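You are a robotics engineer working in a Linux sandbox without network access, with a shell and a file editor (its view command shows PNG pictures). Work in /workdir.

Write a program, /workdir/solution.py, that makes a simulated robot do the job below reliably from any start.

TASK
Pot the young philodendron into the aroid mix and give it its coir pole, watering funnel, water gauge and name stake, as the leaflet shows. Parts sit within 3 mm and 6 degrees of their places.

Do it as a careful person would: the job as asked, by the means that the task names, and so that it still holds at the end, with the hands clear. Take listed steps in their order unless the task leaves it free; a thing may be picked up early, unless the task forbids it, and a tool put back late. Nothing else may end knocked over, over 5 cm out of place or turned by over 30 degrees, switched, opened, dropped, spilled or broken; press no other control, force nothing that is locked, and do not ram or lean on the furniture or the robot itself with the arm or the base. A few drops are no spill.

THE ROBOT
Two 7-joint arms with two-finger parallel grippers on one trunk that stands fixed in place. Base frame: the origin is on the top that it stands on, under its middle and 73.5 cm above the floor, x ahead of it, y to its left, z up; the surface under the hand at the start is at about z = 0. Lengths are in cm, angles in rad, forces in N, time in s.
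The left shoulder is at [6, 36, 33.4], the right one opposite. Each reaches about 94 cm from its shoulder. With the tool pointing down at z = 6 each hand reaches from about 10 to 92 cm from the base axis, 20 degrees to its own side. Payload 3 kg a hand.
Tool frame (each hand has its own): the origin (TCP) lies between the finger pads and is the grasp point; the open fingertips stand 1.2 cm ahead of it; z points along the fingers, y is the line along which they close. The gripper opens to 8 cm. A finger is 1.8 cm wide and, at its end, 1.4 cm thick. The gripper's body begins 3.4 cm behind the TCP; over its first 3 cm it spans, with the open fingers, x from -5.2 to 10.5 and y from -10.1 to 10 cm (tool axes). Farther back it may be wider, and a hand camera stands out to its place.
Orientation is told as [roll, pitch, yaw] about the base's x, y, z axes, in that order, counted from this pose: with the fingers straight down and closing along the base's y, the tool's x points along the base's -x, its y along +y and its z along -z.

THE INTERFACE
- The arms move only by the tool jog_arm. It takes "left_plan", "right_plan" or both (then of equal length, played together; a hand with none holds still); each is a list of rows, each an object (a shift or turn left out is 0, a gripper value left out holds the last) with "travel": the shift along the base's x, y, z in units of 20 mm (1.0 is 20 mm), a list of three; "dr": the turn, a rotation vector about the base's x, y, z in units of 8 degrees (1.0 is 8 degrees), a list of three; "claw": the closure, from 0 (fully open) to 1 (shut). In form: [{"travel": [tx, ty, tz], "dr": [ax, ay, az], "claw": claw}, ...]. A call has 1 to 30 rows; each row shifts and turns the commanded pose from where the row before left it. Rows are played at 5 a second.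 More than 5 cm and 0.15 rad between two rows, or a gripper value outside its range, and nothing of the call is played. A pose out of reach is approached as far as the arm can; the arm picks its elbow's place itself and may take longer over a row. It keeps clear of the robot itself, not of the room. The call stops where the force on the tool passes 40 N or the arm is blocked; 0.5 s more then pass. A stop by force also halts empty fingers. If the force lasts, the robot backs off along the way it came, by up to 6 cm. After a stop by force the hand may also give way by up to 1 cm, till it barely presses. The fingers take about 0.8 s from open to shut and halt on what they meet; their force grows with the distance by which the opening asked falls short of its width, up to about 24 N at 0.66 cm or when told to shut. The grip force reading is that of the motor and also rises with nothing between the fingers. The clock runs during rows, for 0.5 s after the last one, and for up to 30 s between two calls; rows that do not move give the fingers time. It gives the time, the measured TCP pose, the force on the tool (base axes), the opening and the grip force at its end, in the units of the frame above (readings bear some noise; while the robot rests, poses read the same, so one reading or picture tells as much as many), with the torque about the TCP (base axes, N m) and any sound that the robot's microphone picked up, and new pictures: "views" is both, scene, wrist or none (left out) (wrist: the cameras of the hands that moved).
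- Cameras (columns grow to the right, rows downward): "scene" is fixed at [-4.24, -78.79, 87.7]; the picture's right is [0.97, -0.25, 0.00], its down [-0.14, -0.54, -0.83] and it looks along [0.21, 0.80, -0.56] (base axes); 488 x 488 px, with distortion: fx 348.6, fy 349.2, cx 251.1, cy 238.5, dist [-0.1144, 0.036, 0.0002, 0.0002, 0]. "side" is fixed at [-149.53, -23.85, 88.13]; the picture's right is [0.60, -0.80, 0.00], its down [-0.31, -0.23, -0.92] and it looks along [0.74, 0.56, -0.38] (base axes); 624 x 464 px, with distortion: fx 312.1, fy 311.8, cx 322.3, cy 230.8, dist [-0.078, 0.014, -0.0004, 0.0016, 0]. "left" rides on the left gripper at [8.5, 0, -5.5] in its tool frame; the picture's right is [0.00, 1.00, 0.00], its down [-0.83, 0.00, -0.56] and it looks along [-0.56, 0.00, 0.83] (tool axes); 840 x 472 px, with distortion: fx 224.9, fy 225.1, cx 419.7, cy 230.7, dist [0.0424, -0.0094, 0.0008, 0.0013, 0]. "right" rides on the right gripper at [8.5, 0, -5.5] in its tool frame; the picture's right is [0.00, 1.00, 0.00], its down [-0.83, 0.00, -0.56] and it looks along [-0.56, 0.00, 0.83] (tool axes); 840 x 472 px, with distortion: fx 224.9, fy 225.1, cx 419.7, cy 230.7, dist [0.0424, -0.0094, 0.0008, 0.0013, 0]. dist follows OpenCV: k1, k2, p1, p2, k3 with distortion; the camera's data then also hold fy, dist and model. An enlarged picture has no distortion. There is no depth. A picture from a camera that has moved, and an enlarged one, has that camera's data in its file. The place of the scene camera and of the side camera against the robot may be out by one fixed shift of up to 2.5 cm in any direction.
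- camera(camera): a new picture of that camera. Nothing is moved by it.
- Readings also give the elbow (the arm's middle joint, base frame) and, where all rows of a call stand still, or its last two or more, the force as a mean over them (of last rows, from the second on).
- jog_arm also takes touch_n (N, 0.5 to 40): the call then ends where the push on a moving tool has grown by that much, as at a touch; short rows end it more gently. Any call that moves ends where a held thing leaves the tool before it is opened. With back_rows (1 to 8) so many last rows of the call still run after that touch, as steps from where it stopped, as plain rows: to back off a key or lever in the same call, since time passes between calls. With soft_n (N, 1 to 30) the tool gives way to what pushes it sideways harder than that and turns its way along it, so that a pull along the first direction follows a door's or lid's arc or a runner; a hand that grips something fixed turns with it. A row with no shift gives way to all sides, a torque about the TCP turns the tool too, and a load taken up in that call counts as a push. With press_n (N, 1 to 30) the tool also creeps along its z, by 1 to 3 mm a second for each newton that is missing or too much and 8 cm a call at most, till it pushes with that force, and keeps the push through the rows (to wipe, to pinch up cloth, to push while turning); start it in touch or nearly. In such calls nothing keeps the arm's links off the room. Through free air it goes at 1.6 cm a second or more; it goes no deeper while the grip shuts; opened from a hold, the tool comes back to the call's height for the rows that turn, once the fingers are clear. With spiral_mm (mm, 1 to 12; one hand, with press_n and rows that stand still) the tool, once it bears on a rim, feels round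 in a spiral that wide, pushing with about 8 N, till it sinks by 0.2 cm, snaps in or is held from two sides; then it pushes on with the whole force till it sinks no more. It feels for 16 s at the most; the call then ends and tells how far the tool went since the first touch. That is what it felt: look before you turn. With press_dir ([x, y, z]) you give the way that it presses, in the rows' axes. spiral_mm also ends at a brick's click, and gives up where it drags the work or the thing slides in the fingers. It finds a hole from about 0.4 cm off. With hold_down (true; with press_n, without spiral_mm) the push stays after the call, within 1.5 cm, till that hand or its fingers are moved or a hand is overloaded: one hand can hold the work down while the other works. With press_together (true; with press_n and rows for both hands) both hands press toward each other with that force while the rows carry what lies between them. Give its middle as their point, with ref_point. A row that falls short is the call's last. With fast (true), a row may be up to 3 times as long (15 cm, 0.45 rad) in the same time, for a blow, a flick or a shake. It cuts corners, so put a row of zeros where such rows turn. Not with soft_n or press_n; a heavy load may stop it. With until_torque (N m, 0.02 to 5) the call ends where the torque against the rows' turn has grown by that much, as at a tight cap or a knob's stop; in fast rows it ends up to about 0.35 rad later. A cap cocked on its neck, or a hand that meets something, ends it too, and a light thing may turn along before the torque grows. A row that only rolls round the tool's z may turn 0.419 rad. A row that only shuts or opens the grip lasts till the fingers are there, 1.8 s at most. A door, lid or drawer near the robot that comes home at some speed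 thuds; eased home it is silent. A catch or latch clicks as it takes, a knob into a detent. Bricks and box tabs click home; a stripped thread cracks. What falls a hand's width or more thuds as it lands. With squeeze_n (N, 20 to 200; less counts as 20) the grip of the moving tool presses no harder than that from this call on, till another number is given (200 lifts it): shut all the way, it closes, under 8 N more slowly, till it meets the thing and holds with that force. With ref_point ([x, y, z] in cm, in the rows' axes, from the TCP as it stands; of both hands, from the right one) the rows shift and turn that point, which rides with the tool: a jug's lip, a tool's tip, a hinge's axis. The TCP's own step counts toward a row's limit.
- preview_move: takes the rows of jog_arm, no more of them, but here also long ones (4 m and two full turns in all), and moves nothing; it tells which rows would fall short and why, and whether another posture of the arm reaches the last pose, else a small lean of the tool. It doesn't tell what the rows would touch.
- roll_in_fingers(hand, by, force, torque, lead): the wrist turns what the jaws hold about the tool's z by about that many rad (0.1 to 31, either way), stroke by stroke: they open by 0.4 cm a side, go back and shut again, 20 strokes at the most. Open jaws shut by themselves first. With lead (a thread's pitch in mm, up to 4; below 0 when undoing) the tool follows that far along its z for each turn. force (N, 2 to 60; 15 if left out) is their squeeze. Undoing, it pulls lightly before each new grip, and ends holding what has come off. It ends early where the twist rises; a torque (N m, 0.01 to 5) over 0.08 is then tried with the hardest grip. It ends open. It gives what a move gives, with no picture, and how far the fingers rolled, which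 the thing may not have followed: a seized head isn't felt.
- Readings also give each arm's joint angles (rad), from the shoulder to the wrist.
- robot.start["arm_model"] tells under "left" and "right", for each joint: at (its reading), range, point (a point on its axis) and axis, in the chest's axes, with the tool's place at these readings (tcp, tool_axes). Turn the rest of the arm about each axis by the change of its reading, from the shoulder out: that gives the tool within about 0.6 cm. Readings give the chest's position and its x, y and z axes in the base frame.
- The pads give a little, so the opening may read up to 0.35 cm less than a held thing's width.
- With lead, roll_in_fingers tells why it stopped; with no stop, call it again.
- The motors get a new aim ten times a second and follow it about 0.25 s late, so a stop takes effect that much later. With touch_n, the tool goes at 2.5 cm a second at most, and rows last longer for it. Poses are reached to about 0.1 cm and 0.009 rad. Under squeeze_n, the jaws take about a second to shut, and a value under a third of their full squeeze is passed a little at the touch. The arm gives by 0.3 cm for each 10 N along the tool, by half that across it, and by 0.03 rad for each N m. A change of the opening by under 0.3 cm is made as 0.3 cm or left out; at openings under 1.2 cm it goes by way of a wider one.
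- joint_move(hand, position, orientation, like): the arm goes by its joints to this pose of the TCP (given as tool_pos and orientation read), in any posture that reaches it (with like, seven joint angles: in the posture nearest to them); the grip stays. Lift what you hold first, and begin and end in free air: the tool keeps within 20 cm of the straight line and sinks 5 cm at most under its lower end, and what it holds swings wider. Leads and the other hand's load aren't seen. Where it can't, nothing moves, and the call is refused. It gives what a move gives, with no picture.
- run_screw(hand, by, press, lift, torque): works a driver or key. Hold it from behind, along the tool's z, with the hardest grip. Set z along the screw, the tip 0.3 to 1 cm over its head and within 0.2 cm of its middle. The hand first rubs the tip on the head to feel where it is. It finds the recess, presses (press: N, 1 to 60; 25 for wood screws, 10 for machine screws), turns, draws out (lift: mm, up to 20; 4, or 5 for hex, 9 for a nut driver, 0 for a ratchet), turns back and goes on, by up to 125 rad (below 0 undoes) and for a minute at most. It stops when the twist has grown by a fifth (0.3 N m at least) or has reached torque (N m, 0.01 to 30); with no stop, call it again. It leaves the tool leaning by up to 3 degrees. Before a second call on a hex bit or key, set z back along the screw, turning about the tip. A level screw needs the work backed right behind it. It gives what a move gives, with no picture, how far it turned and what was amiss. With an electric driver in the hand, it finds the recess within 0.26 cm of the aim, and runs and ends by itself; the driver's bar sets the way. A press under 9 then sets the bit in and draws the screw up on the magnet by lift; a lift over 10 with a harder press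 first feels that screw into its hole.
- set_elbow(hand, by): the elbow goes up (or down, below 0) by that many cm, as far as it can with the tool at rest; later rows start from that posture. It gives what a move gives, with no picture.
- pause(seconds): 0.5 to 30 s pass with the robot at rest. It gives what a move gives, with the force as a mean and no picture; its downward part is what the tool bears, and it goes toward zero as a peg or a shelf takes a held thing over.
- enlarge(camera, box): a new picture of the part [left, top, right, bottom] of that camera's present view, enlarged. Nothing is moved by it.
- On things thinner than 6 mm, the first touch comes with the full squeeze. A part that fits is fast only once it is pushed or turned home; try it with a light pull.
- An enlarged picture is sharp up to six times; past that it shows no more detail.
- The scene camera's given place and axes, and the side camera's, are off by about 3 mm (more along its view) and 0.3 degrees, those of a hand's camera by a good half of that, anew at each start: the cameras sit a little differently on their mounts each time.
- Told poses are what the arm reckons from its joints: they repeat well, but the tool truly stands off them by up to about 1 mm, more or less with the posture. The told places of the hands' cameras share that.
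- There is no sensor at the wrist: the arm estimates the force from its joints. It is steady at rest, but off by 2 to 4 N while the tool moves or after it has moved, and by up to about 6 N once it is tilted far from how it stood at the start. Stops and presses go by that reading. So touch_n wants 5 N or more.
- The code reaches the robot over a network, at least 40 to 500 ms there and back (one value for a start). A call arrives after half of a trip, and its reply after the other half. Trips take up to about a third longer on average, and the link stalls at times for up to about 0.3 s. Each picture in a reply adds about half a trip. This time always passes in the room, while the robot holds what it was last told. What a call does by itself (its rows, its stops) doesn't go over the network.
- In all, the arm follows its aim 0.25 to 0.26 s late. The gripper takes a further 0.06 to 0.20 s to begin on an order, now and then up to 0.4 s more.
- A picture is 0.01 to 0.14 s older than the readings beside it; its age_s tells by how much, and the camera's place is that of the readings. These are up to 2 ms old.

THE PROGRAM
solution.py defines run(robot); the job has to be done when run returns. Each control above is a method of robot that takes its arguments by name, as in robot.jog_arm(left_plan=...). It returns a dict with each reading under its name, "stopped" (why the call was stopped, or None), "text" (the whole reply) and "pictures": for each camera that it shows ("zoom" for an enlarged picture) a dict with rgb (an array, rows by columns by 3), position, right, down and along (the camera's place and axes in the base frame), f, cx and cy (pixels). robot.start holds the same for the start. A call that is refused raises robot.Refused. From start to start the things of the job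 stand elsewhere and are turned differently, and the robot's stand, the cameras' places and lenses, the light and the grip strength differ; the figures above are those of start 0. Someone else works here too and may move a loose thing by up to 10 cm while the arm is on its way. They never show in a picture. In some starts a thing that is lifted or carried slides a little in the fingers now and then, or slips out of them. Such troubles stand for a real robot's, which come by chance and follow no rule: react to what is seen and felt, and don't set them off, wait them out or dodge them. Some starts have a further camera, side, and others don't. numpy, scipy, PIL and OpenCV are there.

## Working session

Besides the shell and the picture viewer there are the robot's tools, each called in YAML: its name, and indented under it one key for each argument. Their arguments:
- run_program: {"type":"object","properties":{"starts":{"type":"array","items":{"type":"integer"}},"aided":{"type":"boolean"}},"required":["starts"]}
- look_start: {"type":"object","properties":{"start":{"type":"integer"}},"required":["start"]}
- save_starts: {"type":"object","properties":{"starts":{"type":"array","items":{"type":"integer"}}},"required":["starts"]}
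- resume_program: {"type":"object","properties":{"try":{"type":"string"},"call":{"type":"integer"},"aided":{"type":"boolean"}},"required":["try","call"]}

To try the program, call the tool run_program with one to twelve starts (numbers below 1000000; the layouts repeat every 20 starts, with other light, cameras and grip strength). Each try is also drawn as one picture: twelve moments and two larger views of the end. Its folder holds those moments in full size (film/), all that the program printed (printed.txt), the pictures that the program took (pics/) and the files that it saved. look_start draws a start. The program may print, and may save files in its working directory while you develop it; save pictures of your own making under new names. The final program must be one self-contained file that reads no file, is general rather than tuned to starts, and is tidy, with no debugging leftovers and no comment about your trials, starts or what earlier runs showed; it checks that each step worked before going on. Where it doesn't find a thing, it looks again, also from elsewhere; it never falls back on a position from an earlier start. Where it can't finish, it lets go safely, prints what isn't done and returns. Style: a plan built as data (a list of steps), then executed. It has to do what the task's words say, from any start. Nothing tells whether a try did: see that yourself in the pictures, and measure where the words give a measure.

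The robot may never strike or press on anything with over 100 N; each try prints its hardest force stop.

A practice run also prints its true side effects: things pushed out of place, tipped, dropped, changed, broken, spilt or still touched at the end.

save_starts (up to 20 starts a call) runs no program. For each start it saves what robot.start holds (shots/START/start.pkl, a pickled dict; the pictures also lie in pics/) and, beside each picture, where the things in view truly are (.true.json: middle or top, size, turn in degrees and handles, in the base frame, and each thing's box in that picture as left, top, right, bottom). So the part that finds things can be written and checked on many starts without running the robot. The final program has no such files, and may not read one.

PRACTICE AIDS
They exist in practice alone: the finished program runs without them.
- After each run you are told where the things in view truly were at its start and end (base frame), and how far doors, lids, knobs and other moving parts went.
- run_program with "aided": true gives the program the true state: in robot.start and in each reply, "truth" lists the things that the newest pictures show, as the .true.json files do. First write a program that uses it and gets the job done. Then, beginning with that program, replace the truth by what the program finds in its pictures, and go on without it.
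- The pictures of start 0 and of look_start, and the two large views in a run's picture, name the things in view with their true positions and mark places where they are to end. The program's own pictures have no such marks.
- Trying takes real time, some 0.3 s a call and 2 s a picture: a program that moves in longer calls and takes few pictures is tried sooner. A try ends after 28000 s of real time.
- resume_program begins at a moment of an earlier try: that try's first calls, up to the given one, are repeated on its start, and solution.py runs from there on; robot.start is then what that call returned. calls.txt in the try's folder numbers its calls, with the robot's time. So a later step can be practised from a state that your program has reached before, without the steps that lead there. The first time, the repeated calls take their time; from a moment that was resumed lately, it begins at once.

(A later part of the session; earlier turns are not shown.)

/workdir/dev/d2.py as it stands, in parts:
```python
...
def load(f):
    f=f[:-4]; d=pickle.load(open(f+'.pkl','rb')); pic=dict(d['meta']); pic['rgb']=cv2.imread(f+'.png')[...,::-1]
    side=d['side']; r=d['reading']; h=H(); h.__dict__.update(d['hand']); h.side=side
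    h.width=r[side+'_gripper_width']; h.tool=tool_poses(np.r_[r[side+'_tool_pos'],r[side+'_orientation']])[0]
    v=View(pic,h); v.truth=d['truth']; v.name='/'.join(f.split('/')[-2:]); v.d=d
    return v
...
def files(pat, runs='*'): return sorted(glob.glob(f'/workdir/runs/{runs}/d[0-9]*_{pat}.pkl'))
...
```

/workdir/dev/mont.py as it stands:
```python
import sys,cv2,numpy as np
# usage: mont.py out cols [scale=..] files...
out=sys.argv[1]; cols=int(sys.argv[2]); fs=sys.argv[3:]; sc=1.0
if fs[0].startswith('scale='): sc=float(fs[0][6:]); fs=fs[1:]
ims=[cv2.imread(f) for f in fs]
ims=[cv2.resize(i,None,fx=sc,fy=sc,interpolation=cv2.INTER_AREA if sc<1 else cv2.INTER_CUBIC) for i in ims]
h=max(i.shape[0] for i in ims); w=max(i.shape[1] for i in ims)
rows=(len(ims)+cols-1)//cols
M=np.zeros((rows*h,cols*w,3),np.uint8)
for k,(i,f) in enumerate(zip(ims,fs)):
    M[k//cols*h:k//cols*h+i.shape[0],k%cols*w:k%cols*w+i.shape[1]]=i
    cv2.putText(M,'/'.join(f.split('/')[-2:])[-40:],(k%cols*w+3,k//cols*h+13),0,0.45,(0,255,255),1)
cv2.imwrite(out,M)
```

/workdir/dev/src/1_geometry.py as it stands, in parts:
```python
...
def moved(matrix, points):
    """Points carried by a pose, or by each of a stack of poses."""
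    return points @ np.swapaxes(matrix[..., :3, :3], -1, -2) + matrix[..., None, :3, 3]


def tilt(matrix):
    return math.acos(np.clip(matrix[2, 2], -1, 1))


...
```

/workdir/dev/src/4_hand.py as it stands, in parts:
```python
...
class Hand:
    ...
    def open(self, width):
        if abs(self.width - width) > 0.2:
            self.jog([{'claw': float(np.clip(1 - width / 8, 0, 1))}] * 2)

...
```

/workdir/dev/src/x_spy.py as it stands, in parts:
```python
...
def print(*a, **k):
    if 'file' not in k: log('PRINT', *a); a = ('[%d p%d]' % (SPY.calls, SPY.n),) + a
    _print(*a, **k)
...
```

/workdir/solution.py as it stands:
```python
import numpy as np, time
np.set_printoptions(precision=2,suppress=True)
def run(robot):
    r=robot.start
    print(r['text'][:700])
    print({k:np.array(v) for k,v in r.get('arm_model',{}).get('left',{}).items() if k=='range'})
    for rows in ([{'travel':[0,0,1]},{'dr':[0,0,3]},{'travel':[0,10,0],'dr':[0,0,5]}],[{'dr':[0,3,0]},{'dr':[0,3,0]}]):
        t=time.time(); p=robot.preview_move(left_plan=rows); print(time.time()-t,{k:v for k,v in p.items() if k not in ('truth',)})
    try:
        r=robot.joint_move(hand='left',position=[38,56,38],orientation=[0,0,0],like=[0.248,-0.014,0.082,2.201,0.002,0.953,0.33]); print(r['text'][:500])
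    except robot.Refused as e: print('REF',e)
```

```bash
cd /workdir; for s in 1 2 4 13; do echo == $s; awk '/HOPELESS philo/{exit} /GRASP|SHOVE|PRINT/' runs/028_start$s/log.txt | sed 's/philodendron/plant/g; s/array//g; s/  */ /g' | cut -c1-140 | sed -n 2,16p; done; f(){ ls runs/028_start$1/d0$2*png; }; python dev/mont.py view/a.png 3 $(f 1 08) $(f 2 08) $(f 4 08) $(f 13 08) $(f 2 30) $(f 4 18)
```

```text
== 1
[35 p7] PRINT DEV dropped plant [30.44 -5.84 27.8 ]
[35 p7] PRINT plant: the left hand was stopped: the held thing left the tool
[121 p20] GRASP 49s None
[121 p20] SHOVE 1s plant [35.05 8.93 4.71] ('left', ([44.05, 13.77, 4.78]), ([ 0., 20., -122.]), ([32.34, 7.47, 4.78]))
[163 p25] GRASP 32s None
[163 p25] SHOVE 1s plant [24.13 2.58 4.67] ('right', ([32.91, 2.82, 4.76]), ([ 0., -20., 272.]), ([27.62, 2.67, 4.76]))
[187 p27] GRASP 27s None
[187 p27] SHOVE 1s plant [22.33 2.11 4.62] ('left', ([31.16, 4.65, 2.49]), ([ -0., 20., -44.]), ([27.99, 3.74, 2.49]))
== 2
[36 p7] PRINT DEV dropped plant [31.3 6.37 27.76]
[36 p7] PRINT plant: the left hand was stopped: the held thing left the tool
[94 p16] GRASP 58s None
[94 p16] SHOVE 4s plant [39.11 20.49 4.79] ('right', ([40.3 , 29.09, 4.83]), ([ 0., 40., 172.]), ([39.3 , 21.86, 4.83]))
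[119 p18] GRASP 24s None
[119 p18] SHOVE 4s plant [39.59 20.37 4.65] ('right', ([38.72, 25.98, 4.75]), ([ -0., -20., 9.]), ([39.99, 17.78, 4.75]))
[157 p22] GRASP 44s None
[157 p22] SHOVE 1s plant [40.41 17.8 4.52] ('right', ([33.17, 26.73, 4.67]), ([ 0., 20., 159.]), ([36.79, 22.26, 4.67]))
[195 p26] GRASP 4s None
[195 p26] SHOVE 1s plant [41.61 13.93 5.03] ('right', ([50.77, 12.84, 4.98]), ([ 0., 0., 233.]), ([29.62, 15.35, 4.98]))
[233 p30] GRASP 4s None
[233 p30] SHOVE 0s plant [29.66 14.27 4.65] None
[233 p30] PRINT plant: no hand can take it there
[239 p31] GRASP 4s None
[239 p31] SHOVE 0s plant [29.79 14.24 4.76] None
== 4
[36 p7] PRINT DEV dropped plant [39.68 7.33 27.8 ]
[36 p7] PRINT plant: the left hand was stopped: the held thing left the tool
[62 p11] GRASP 36s None
[62 p11] SHOVE 7s plant [51.72 8.37 4.73] None
[62 p11] PRINT plant: no hand can take it there
[68 p12] GRASP 39s None
[68 p12] SHOVE 8s plant [51.74 8.39 4.77] ('right', ([53.32, 17.69, 4.82]), ([ -0., -20., -10.]), ([51.24, 5.49, 4.82]))
[90 p14] GRASP 3s None
[90 p14] SHOVE 8s plant [49.67 4.29 4.57] ('right', ([52.47, 13.66, 4.7 ]), ([ -0., -20., -17.]), ([50.62, 7.48, 4.7 ]))
[112 p16] GRASP 3s None
[112 p16] SHOVE 0s plant [48.09 2.31 4.64] None
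[112 p16] PRINT plant: no hand can take it there
[118 p17] GRASP 3s None
[118 p17] SHOVE 0s plant [47.98 2.29 4.59] None
[118 p17] PRINT plant: no hand can take it there
== 13
[35 p7] PRINT DEV dropped plant [31.18 3.3 27.74]
[35 p7] PRINT plant: the left hand was stopped: the held thing left the tool
[93 p16] GRASP 36s None
[93 p16] SHOVE 1s plant [24.1 16.81 4.64] ('left', ([31.53, 16.19, 4.74]), ([ 0., 20., -35.]), ([26.46, 16.61, 4.74]))
[106 p17] GRASP 35s None
[106 p17] SHOVE 1s plant [24.06 16.8 4.62] ('left', ([31.47, 16.21, 4.73]), ([ 0., 20., -35.]), ([26.4 , 16.61, 4.73]))
[133 p20] GRASP 83s None
[133 p20] SHOVE 1s plant [23.52 16.82 4.44] ('left', ([31.63, 15.44, 4.62]), ([ 0., 20., -100.]), ([27.54, 16.14, 4.62]))
[160 p23] GRASP 89s None
[160 p23] SHOVE 1s plant [23.43 16.81 4.43] ('left', ([31.54, 15.45, 4.61]), ([ 0., 20., -100.]), ([27.45, 16.13, 4.61]))
[188 p26] GRASP 91s None
[188 p26] SHOVE 1s plant [23.7 16.73 4.74] ('left', ([31.97, 15.1 , 4.8 ]), ([ 0., 20., -101.]), ([27.88, 15.91, 4.8 ]))
[215 p29] GRASP 90s None
[215 p29] SHOVE 1s plant [23.6 16.8 4.5] ('left', ([31.67, 15.51, 4.66]), ([ 0., 20., -39.]), ([27.59, 16.16, 4.66]))
[228 p30] GRASP 69s None
```

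View /workdir/view/a.png

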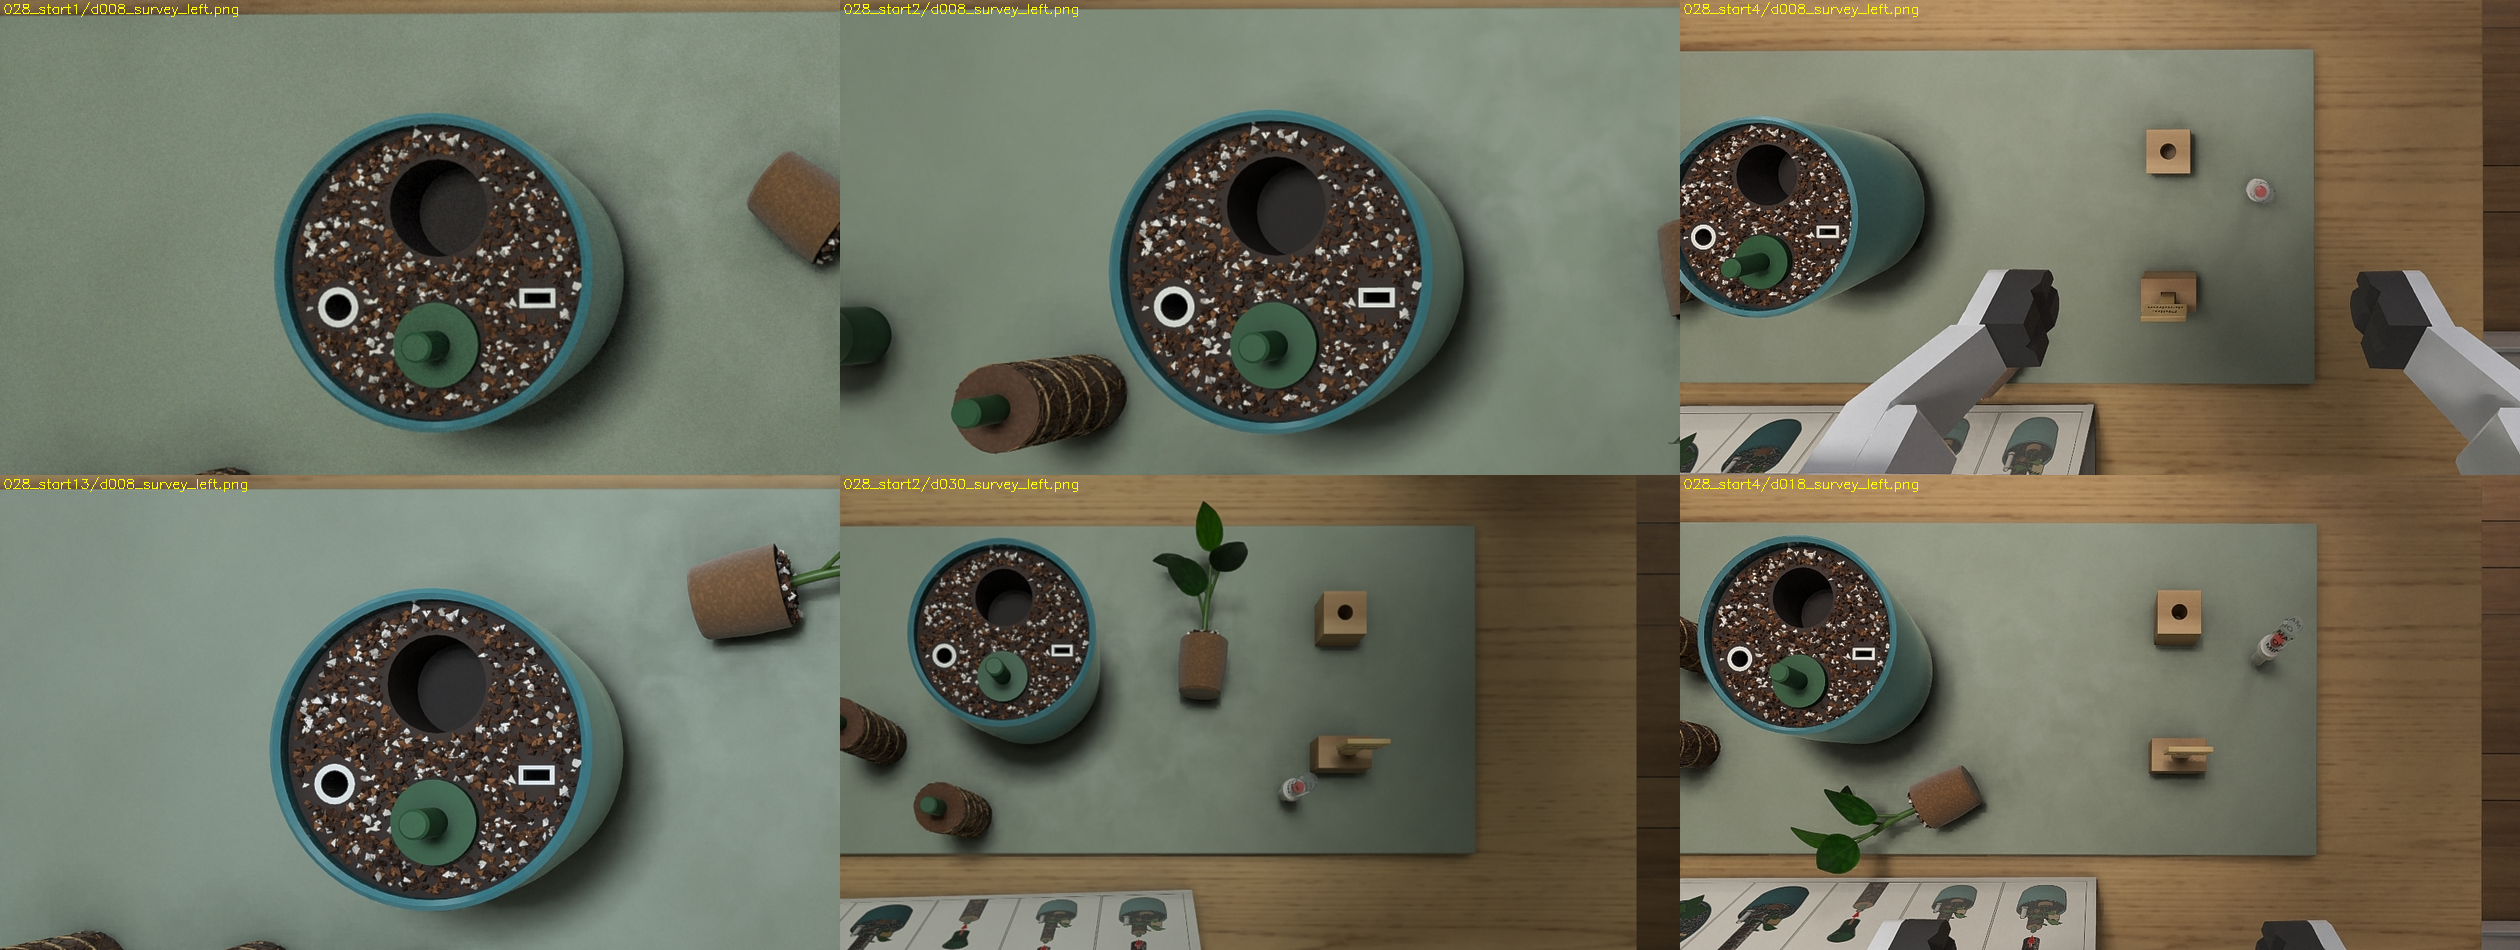

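```bash
cd /workdir; cat > /tmp/f.py <<'EOF'
exec(open('/workdir/dev/d2.py').read())
for s in (1,2,4,13):
    last=None
    fs=files('survey_*',f'028_start{s}')
    for f,g in zip(fs,fs[1:]):
        d=pickle.load(open(f,'rb')); e=pickle.load(open(g,'rb'))
        t=[t for t in d['truth'] if 'philo' in t['name']]
        b=[x for x in (e['bench'] or []) if x[0]=='philodendron']
        if t and t[0]['tilt']>20 and int(f.split('/d')[-1][:3])<32:
            t=t[0]; o=f"{s} {f.split('/')[-1][:4]} {t['centre']} tilt {t['tilt']} yaw {t['yaw']}"
            if b:
                at=b[0][1]; down=-at[2,:3]
                o+=' est tilt %.0f side %.0f top %.0f err %s'%(tilt(at)/DEG,math.atan2(down[1],down[0])/DEG%360,math.atan2(at[1,2],at[0,2])/DEG,moved(at,np.array([(-0.33,-1.83,7.6)]))[0]-t['centre'])
            if o[7:]!=last: print(o)
            last=o[7:]
EOF
python /tmp/f.py | head -60
```

```text
1 d008 [35.3, 8.7, 4.7] tilt 87 yaw -34.0 est tilt 0 side 7 top -83 err [ -5.42 -19.7    9.35]
1 d010 [35.3, 8.7, 4.7] tilt 87 yaw -34.0 est tilt 0 side 5 top -84 err [ -5.47 -19.84   9.36]
1 d011 [35.3, 8.7, 4.7] tilt 87 yaw -34.0 est tilt 0 side 3 top -87 err [ -5.42 -19.76   9.34]
1 d012 [35.3, 8.7, 4.7] tilt 87 yaw -34.0 est tilt 0 side 8 top -82 err [ -5.5  -19.84   9.37]
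1 d013 [35.3, 8.7, 4.7] tilt 87 yaw -34.0 est tilt 0 side 13 top -77 err [ -5.43 -19.74   9.3 ]
1 d014 [35.3, 8.7, 4.7] tilt 87 yaw -34.0
1 d021 [24.3, 2.4, 4.7] tilt 87 yaw -33.0
1 d026 [22.6, 1.9, 4.7] tilt 84 yaw -19.0
1 d028 [16.6, 4.8, 3.8] tilt 86 yaw -35.0
2 d008 [39.2, 20.4, 4.9] tilt 87 yaw -78.0 est tilt 0 side 235 top 145 err [ -9.28 -21.6    9.2 ]
2 d010 [39.2, 20.4, 4.9] tilt 87 yaw -78.0 est tilt 0 side 191 top 101 err [ -9.3  -21.63   9.2 ]
2 d011 [39.2, 20.4, 4.9] tilt 87 yaw -78.0 est tilt 0 side 206 top 116 err [ -9.26 -21.6    9.19]
2 d012 [39.2, 20.4, 4.9] tilt 87 yaw -78.0 est tilt 0 side 199 top 110 err [ -9.26 -21.67   9.18]
2 d013 [39.2, 20.4, 4.9] tilt 87 yaw -78.0 est tilt 0 side 191 top 101 err [ -9.24 -21.66   9.25]
2 d014 [39.2, 20.4, 4.9] tilt 87 yaw -78.0
2 d017 [39.7, 20.4, 4.7] tilt 86 yaw -95.0
2 d019 [40.5, 18.0, 4.5] tilt 87 yaw -137.0
2 d023 [41.6, 14.1, 4.7] tilt 87 yaw -148.0
2 d027 [29.7, 14.3, 4.7] tilt 86 yaw 82.0
2 d030 [29.7, 14.3, 4.7] tilt 86 yaw 82.0 est tilt 87 side 122 top 175 err [-0.08 -0.06  0.07]
2 d031 [29.7, 14.3, 4.7] tilt 86 yaw 82.0 est tilt 87 side 125 top 174 err [ 0.06 -0.1   0.18]
4 d008 [51.5, 8.2, 4.6] tilt 87 yaw -131.0
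4 d011 [51.5, 8.2, 4.6] tilt 87 yaw -131.0 est tilt 86 side 38 top -46 err [0.16 0.07 0.18]
4 d012 [51.5, 8.2, 4.6] tilt 87 yaw -131.0
4 d013 [49.5, 4.1, 4.7] tilt 87 yaw -141.0
4 d015 [48.0, 2.1, 4.7] tilt 87 yaw -149.0
4 d016 [48.0, 2.1, 4.7] tilt 87 yaw -149.0 est tilt 86 side 35 top -63 err [-0.    0.13 -0.01]
4 d017 [48.0, 2.1, 4.7] tilt 87 yaw -149.0 est tilt 86 side 38 top -63 err [-0.11  0.11 -0.06]
4 d018 [48.0, 2.1, 4.7] tilt 87 yaw -149.0 est tilt 87 side 36 top -63 err [-0.04  0.16 -0.07]
4 d020 [48.0, 2.1, 4.7] tilt 87 yaw -149.0
4 d021 [48.0, 2.1, 4.7] tilt 87 yaw -149.0 est tilt 86 side 35 top -63 err [ 0.01  0.16 -0.01]
4 d022 [48.0, 2.1, 4.7] tilt 87 yaw -149.0 est tilt 86 side 34 top -63 err [-0.02  0.16 -0.05]
4 d023 [48.0, 2.1, 4.7] tilt 87 yaw -149.0 est tilt 87 side 38 top -63 err [-0.15  0.15  0.08]
4 d024 [48.0, 2.1, 4.7] tilt 87 yaw -149.0 est tilt 87 side 35 top -63 err [-0.07  0.2   0.  ]
4 d026 [48.0, 2.1, 4.7] tilt 87 yaw -149.0
4 d027 [48.0, 2.1, 4.7] tilt 87 yaw -149.0 est tilt 86 side 34 top -63 err [ 0.    0.12 -0.09]
4 d028 [48.0, 2.1, 4.7] tilt 87 yaw -149.0
13 d008 [24.2, 16.8, 4.7] tilt 86 yaw 9.0 est tilt 0 side 180 top 90 err [  5.67 -18.02   9.42]
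13 d010 [24.2, 16.8, 4.7] tilt 86 yaw 9.0 est tilt 0 side 340 top -110 err [  5.77 -17.85   9.45]
13 d011 [24.2, 16.8, 4.7] tilt 86 yaw 9.0 est tilt 0 side 350 top -100 err [  5.64 -17.96   9.44]
13 d012 [24.2, 16.8, 4.7] tilt 86 yaw 9.0 est tilt 0 side 341 top -109 err [  5.75 -17.94   9.44]
13 d013 [24.2, 16.8, 4.7] tilt 86 yaw 9.0 est tilt 0 side 359 top -91 err [  5.69 -17.95   9.45]
13 d014 [24.2, 16.8, 4.7] tilt 86 yaw 9.0
13 d017 [24.1, 16.8, 4.7] tilt 86 yaw 9.0
13 d018 [23.5, 16.9, 4.5] tilt 88 yaw 11.0
13 d030 [22.9, 16.7, 4.5] tilt 88 yaw 12.0
13 d031 [21.1, 16.2, 4.1] tilt 90 yaw 25.0
```

```bash
cd /workdir; ls dev dev/src dev/src/old; wc -l dev/src/*.py; cat dev/build.sh
```

```text
dev:
L
base.py
build.sh
cal.pkl
cal_old.pkl
col.pkl
d2.py
data.py
ed.py
fake.py
geo.py
joint.py
layouts.pkl
m0.npy
mont.py
src
t_blocks.py
t_cal.py
t_col.py
t_col2.py
t_det.py
t_f.py
t_hand.py
t_hand2.py
t_hand3.py
t_held.py
t_ik.py
t_joint1.py
t_joint2.py
t_leaf.py
t_mc.py
t_mcplot.py
t_mount.py
t_pad.py
t_pad2.py
t_pad3.py
t_par.py
t_parts.py
t_ph.py
t_place.py
t_plan.py
t_rec.py
t_s2.py
t_self.py
t_sight.py
t_stakeface.py
t_stem.py
t_stk.py
t_stk2.py
t_stk3.py
t_sure.py
t_sure2.py
t_surv.py
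t_tmp.py

dev/src:
1_geometry.py
2_shapes.py
3_vision.py
4_hand.py
5_bench.py
6_scout.py
7_job.py
old
x_cfg.py
x_drop.py
x_exp.py
x_spy.py

dev/src/old:
1_geometry.py
2_shapes.py
3_view_min.py
3_vision.py
4_hand.py
5_bench.py
6_job_aided.py
stake_exp.py
stake_exp2.py
v19
v20
v23
v24
x_probe.py
   96 dev/src/1_geometry.py
  236 dev/src/2_shapes.py
  337 dev/src/3_vision.py
  247 dev/src/4_hand.py
  302 dev/src/5_bench.py
  224 dev/src/6_scout.py
  189 dev/src/7_job.py
    4 dev/src/x_cfg.py
   36 dev/src/x_drop.py
   14 dev/src/x_exp.py
   94 dev/src/x_spy.py
 1779 total
#!/bin/bash
cd /workdir/dev/src
if [ "$1" = final ]; then cat [1-9]_*.py > /workdir/solution.py; else cat [1-9]_*.py x_spy.py "$@" > /workdir/solution.py; fi
python -m py_compile /workdir/solution.py && wc -l /workdir/solution.py
```

```bash
cd /workdir; cat dev/src/1_geometry.py dev/src/2_shapes.py
```

```text
"""Pots a young philodendron and fits its water gauge, name stake, coir pole and funnel.

Lengths are in cm and angles in rad. A pose is a 4 x 4 matrix; a stance is the tool's
[x, y, z, roll, pitch, yaw], with the yaw counted on past half a turn as the wrist does.
"""
import copy
import functools
import itertools
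import math
from collections import deque, namedtuple

import cv2
import numpy as np
from scipy.spatial.transform import Rotation

DEG = math.pi / 180
FINGERS_DOWN = np.diag([-1.0, 1.0, -1.0, 1.0])


class Trouble(Exception):
    """A try at a step did not work out."""


class Hopeless(Exception):
    """The job can't be finished."""


# ---------------------------------------------------------------- geometry

def pose(x=0.0, y=0.0, z=0.0, roll=0.0, pitch=0.0, yaw=0.0):
    matrix = np.eye(4)
    matrix[:3, :3] = Rotation.from_euler('xyz', [roll, pitch, yaw]).as_matrix()
    matrix[:3, 3] = x, y, z
    return matrix


def nudge(step):
    """The pose of a shift and a rotation vector."""
    matrix = np.eye(4)
    matrix[:3, :3] = cv2.Rodrigues(np.array(step[3:], float))[0]
    matrix[:3, 3] = step[:3]
    return matrix


def inverse(matrix):
    return np.linalg.inv(matrix)


def moved(matrix, points):
    """Points carried by a pose, or by each of a stack of poses."""
    return points @ np.swapaxes(matrix[..., :3, :3], -1, -2) + matrix[..., None, :3, 3]


def tilt(matrix):
    return math.acos(np.clip(matrix[2, 2], -1, 1))


def heading(matrix):
    return math.atan2(matrix[1, 0] - matrix[0, 1], matrix[0, 0] + matrix[1, 1])


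def wrapped(angle, around=0.0):
    return (angle - around + math.pi) % math.tau - math.pi + around


def apart(a, b):
    return float(np.linalg.norm(a[:3, 3] - b[:3, 3]))


def tool_poses(stances):
    stances = np.atleast_2d(stances)
    matrices = np.tile(np.eye(4), (len(stances), 1, 1))
    matrices[:, :3, :3] = Rotation.from_euler('xyz', stances[:, 3:]).as_matrix()
    matrices[:, :3, 3] = stances[:, :3]
    return matrices @ FINGERS_DOWN


def gulf(a, b):
    """The largest difference between two stances, a turn counted at 10 cm from its axis."""
    return (np.abs(a - b) * (1, 1, 1, 10, 10, 10)).max()


def raised(stance, by):
    return stance + np.array([0, 0, by, 0, 0, 0])


def backed(stances, by):
    """Stances drawn back along the fingers."""
    return stances - by * np.pad(tool_poses(stances)[:, :3, 2], ((0, 0), (0, 3))).reshape(stances.shape)


def lattice(low, high, spacing):
    """Points on the faces of a box."""
    axes = [np.linspace(a, b, max(2, math.ceil((b - a) / spacing) + 1)) for a, b in zip(low, high)]
    points = np.stack(np.meshgrid(*axes), -1).reshape(-1, 3)
    return points[(np.isclose(points, low) | np.isclose(points, high)).any(1)]


# ---------------------------------------------------------------- the things

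Piece = namedtuple('Piece', 'colour points bulk sharp', defaults=(True,))

# A grip: the point held, how far ahead of the TCP it lies, the tool's headings and its liked, least
# and most pitch (degrees, in the thing's axes), the opening to come and go with, the width held,
# and how far the thing twists between the pads as it is lifted.
Grip = namedtuple('Grip', 'point ahead headings pitches opening release width twist', defaults=(0,))

ANY_HEADING = tuple(range(0, 360, 15))


class Shape:
    """A thing as convex pieces, with z up from its foot.

    Its mark is a colour and a radius to spot it by. Falls are the headings it can tip over to, each with
    the angle it comes to rest at, and rescues are the grips for then. It rocks back upright from a lean of
    so many degrees. Blur is the least slide between the fingers that a picture can tell. A hollow thing
    goes over a peg.
    """

    def __init__(self, name, pieces, mark=None, grips=(), falls=(), rescues=(), rocks=0, blur=0.1,
                 is_round=False, is_soft=False, is_hollow=False):
        self.name, self.pieces, self.mark, self.blur = name, pieces, mark, blur
        self.grips, self.falls, self.rescues, self.rocks = grips, falls, rescues, rocks
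        self.is_round, self.is_soft, self.is_hollow = is_round, is_soft, is_hollow
        self.points = np.concatenate([piece.points for piece in pieces])
        self.middle = (self.points.min(0) + self.points.max(0)) / 2

    def above(self, height):
        """The shape without what lies under a height."""
        pieces = [piece._replace(points=np.maximum(piece.points, (-99, -99, height)))
                  for piece in self.pieces if piece.points[:, 2].max() > height]
        return Shape(self.name, pieces, self.mark, is_round=self.is_round)

    def skin(self):
        halves = [np.split(piece.points, 2) for piece in self.pieces]
        return np.concatenate([np.linspace(*pair, 7).reshape(-1, 3) for pair in halves])


def drum(colour, low, high, radius, top_radius=None, at=(0.0, 0.0)):
    """An upright cylinder or cone; a disc where low and high are the same."""
    top_radius = top_radius or radius
    turn = np.linspace(0, math.tau, 48 if radius > 3 else 32, endpoint=False)
    rings = [np.stack([at[0] + r * np.cos(turn), at[1] + r * np.sin(turn), np.full(len(turn), h)], 1)
             for h, r in sorted({(low, radius), (high, top_radius)})]
    bulk = [(*at, low + (high - low) * t, radius + (top_radius - radius) * t)
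            for t in np.linspace(0, 1, math.ceil((high - low) / 2) + 1)]
    return Piece(colour, np.concatenate(rings), np.array(bulk))


def block(colour, low, high, size, at=(0.0, 0.0)):
    corners = np.array([(at[0] + sx * size[0] / 2, at[1] + sy * size[1] / 2, h)
                        for h in sorted({low, high}) for sx in (-1, 1) for sy in (-1, 1)])
    bulk = np.unique(lattice(corners.min(0), corners.max(0), 2.0), axis=0)
    return Piece(colour, corners, np.c_[bulk, np.full(len(bulk), 0.2)])


def stalk(start, end, radius):
    ring = drum('stalk', 0, 0, radius).points[::4]
    bulk = np.c_[np.linspace(start, end, 4), np.full(4, radius)]
    return Piece('stalk', np.r_[ring + start, ring + end], bulk)


def leaf(base, tip, side, arch):
    along = np.linspace(0, 1, 12)[:, None] ** 1.3
    rib = base + along * np.subtract(tip, base) + np.sin(math.pi * along) * arch
    half = np.abs(np.sin(math.pi * along ** 0.61)) ** 0.85 * side
    rim = np.concatenate([rib + half, (rib - half)[1:-1]])
    return Piece('leaf', rim, np.c_[rim[1::2], np.full(len(rim[1::2]), 0.3)])


SOIL_HEIGHT = 8.53
BOARD_THICKNESS = 0.9

PLANTER = Shape('planter', (
    drum('glaze', 0, 9.08, 6.5, 7.5)._replace(sharp=False),
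    drum('rim', 9.08, 9.08, 7.5),
    drum('soil', 9.1, 9.1, 6.98),
    drum('hole', 8.5, 8.5, 2.31, at=(0, -3.1)),
    drum('white', SOIL_HEIGHT, SOIL_HEIGHT, 0.96, at=(4.8, 1.6)),
    drum('hole', SOIL_HEIGHT, SOIL_HEIGHT, 0.61, at=(4.8, 1.6)),
    block('white', SOIL_HEIGHT, SOIL_HEIGHT, (1.73, 0.95), at=(-4.7, 1.2)),
    block('hole', SOIL_HEIGHT, SOIL_HEIGHT, (1.21, 0.46), at=(-4.7, 1.2)),
    drum('green', 8.5, 8.93, 2.0, at=(0, 3.4)),
    drum('green', 8.93, 10.85, 0.7, at=(0, 3.4)),
), ('soil', 5.0))

PLANT = Shape('philodendron', (
    drum('pot', 0, 4.74, 1.97, 2.38),
    drum('soil', 4.74, 4.74, 2.24),
    stalk((0.03, -0.25, 4.6), (-0.04, -0.1, 9.63), 0.32),
    leaf((-0.01, -1.69, 9.4), (-1.05, -5.8, 9.86), (1.64, -0.56, 0.06), (-0.27, -0.07, 0.04)),
    leaf((1.24, -0.92, 10.47), (4.65, -3.28, 10.91), (0.89, 1.37, 0.01), (0.24, -0.11, 0.34)),
    leaf((-1.23, -0.62, 10.88), (-5.38, -1.94, 12.36), (0.46, -1.65, 0.02), (-0.12, 0.1, 0.55)),
    leaf((0.13, -0.34, 12.73), (0.62, -3.57, 15.13), (1.27, 0.19, 0.07), (-0.06, 0.02, 0.44)),
), ('leaf', 2.5), (
    Grip((0.25, -1.5, 13.7), 0, (282,), (10, -5, 20), 4.4, 4.0, 2.6, -5.5),
    Grip((0.25, -1.5, 13.7), 0, (102,), (-10, -20, 5), 4.4, 4.0, 2.6, -5.5),
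    Grip((0.25, -1.5, 13.7), 0, (282, 102), (10, -50, 50), 4.4, 4.0, 2.6, -5.5),
), falls=((0, 75), (45, 82), (90, 88), (135, 82), (180, 70), (225, 65), (270, 66), (315, 68)), rescues=(
    Grip((0, -0.17, 7.0), 0, tuple(range(50, 135, 8)), (55, 40, 70), 3.0, 3.0, 0.6),
    Grip((0, 0, 3.6), 0, ANY_HEADING, (65, -105, 105), 7.4, 6.6, 4.6),
), rocks=15, is_soft=True)

GAUGE = Shape('water gauge', (
    drum('white', 0, 2.66, 0.59),
    drum('white', 2.66, 3.47, 1.01),
    drum('clear', 3.47, 7.5, 0.81),
    drum('red', 4.26, 4.87, 0.5),
), ('red', 0.5), (
    Grip((0, 0, 6.4), 0, ANY_HEADING, (10, -50, 55), 4.0, 3.0, 1.6),
), falls=((0, 93),), rescues=(
    Grip((0, 0, 5.5), 0, ANY_HEADING, (70, -105, 105), 3.6, 3.0, 1.6),
), is_round=True)

STAKE = Shape('name stake', (
    block('bamboo', 0, 5.0, (1.2, 0.42)),
    block('bamboo', 5.0, 7.1, (3.5, 0.42)),
), ('bamboo', 1.0), (
    Grip((-0.45, 0, 6.2), 0, (0, 180), (20, -55, 60), 2.4, 1.6, 0.42),
), falls=((0, 76), (90, 90)), rescues=(
    Grip((-0.5, 0, 6.0), 0, (0, 180), (-35, -105, 105), 3.0, 1.6, 0.42),
    Grip((0, 0, 6.05), 0, (90, 270), (70, -105, 105), 5.4, 4.8, 3.6),
), blur=0.35)

POLE = Shape('pole section', (
    drum('coir', 0, 6.95, 2.15),
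    drum('clay', 6.95, 6.95, 2.14),
    drum('green', 6.95, 8.86, 0.7),
), ('coir', 2.0), (
    Grip((0, 0, 5.9), 0, ANY_HEADING, (10, -55, 55), 6.8, 5.6, 4.2),
), falls=((0, 90),), rescues=(
    Grip((0, 0, 5.0), 0, ANY_HEADING, (70, -105, 105), 6.8, 5.6, 4.2),
), rocks=15, is_round=True, is_hollow=True)

FUNNEL = Shape('funnel', (
    drum('hole', 0, 0, 0.75),
    drum('green', 0, 2.45, 1.58),
    drum('green', 2.45, 4.79, 1.6, 2.58),
    drum('shade', 4.79, 4.79, 2.26),
), ('green', 2.0), (
    Grip((0, 0, 1.85), 0, ANY_HEADING, (0, -5, 5), 7.4, 7.0, 3.2),
    Grip((0, 0, 4.7), 0.35, ANY_HEADING, (15, -50, 50), 7.6, 6.6, 5.15),
), falls=((0, 78), (0, 180)), rescues=(
    Grip((0, 0, 4.6), 0, ANY_HEADING, (60, -105, 105), 7.6, 6.6, 5.15),
    Grip((0, 0, 1.2), 0, ANY_HEADING, (150, 135, 165), 5.6, 5.0, 3.2),
), rocks=15, is_round=True, is_hollow=True)

HOLDER = Shape('stake holder', (block('wood', 0, 2.55, (5.0, 3.0)),), ('wood', 1.5))
REST = Shape('drilled block', (block('wood', 0, 2.55, (4.0, 4.0)), drum('hole', 2.55, 2.55, 0.7)), ('wood', 1.5))
BOARD = Shape('board', (block('board', 0, 0, (88.0, 32.5)),))
LEAFLET_SLOPE = 60 * DEG
LEAFLET = Shape('leaflet', (
    Piece('white', moved(pose(roll=LEAFLET_SLOPE), block('white', 0, 0, (42.4, 30.6), at=(0, 15.3)).points), None),
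))
PLANTER_TOP = Shape('planter top', PLANTER.pieces[1:2])
IN_HOLDER = pose(z=0.4)
HOLDER_DEPTH = 2.15


class Seat(namedtuple('Seat', 'base offset depth')):
    """A place on another thing, and how deep a part goes in or on there."""

    @property
    def at(self):
        return self.base.at @ self.offset


class Thing:
    """A shape, the pose of its foot and, if it has one, its seat."""

    def __init__(self, shape, at, seat=None):
        self.shape, self.at, self.seat = shape, at, seat

    @property
    def points(self):
        return moved(self.at, self.shape.points)

    @property
    def middle(self):
        return moved(self.at, self.shape.middle[None])[0]

    @property
    def is_sunk(self):
        """Whether it sits in a hole or over a peg."""
        return self.seat is not None and self.seat.depth > 0

    @property
    def showing(self):
        """The shape without what is sunk in its seat."""
        return self.shape.above(self.seat.depth) if self.is_sunk and not self.shape.is_hollow else self.shape

    @property
    def fallen(self):
        return tilt(self.at) > 10 * DEG

    def misfit(self):
        """How far the thing is off its seat, where 1 is the most that is let pass."""
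        off = inverse(self.seat.at) @ self.at
        shift = moved(off, self.shape.middle[None])[0] - self.shape.middle
        turn = 0 if self.shape.is_round else abs(heading(off))
        return max(math.hypot(*shift[:2]) / 0.45, abs(shift[2]) / 0.35, tilt(off) / (5 * DEG), turn / (4 * DEG))

    def hides(self, other, eye):
        """Whether this thing would be in front, where it and another show at the same spot."""
        if self.seat and self.seat.base is other:
            return True
        if other.seat and other.seat.base is self:
            return False
        return np.linalg.norm(self.middle - eye) < np.linalg.norm(other.middle - eye)

    def columns(self):
        """Rows of x, y, top and radius: what a hand coming from above has to miss."""
        bulk = np.concatenate([piece.bulk for piece in self.shape.pieces])
        points = moved(self.at, bulk[:, :3])
        points[:, 2] += bulk[:, 3] * math.sin(tilt(self.at))
        return np.c_[points, bulk[:, 3]]


# ---------------------------------------------------------------- the plan

# A step: the part, what it goes on, its place in that thing's axes, and how deep it goes in or on.
Step = namedtuple('Step', 'part shape base offset depth')

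PLAN = (
    Step('philodendron', PLANT, 'planter', pose(0, -3.12, 5.6), 2.9),
    Step('water gauge', GAUGE, 'planter', pose(4.8, 1.6, 5.8), 2.75),
    Step('name stake', STAKE, 'planter', pose(-4.7, 1.2, 5.6), 2.95),
    Step('first pole section', POLE, 'planter', pose(0, 3.4, 9.0), 2.0),
    Step('second pole section', POLE, 'first pole section', pose(z=7.0), 2.0),
    Step('third pole section', POLE, 'second pole section', pose(z=7.0), 2.0),
    Step('funnel', FUNNEL, 'third pole section', pose(z=7.0), 2.0),
)
```

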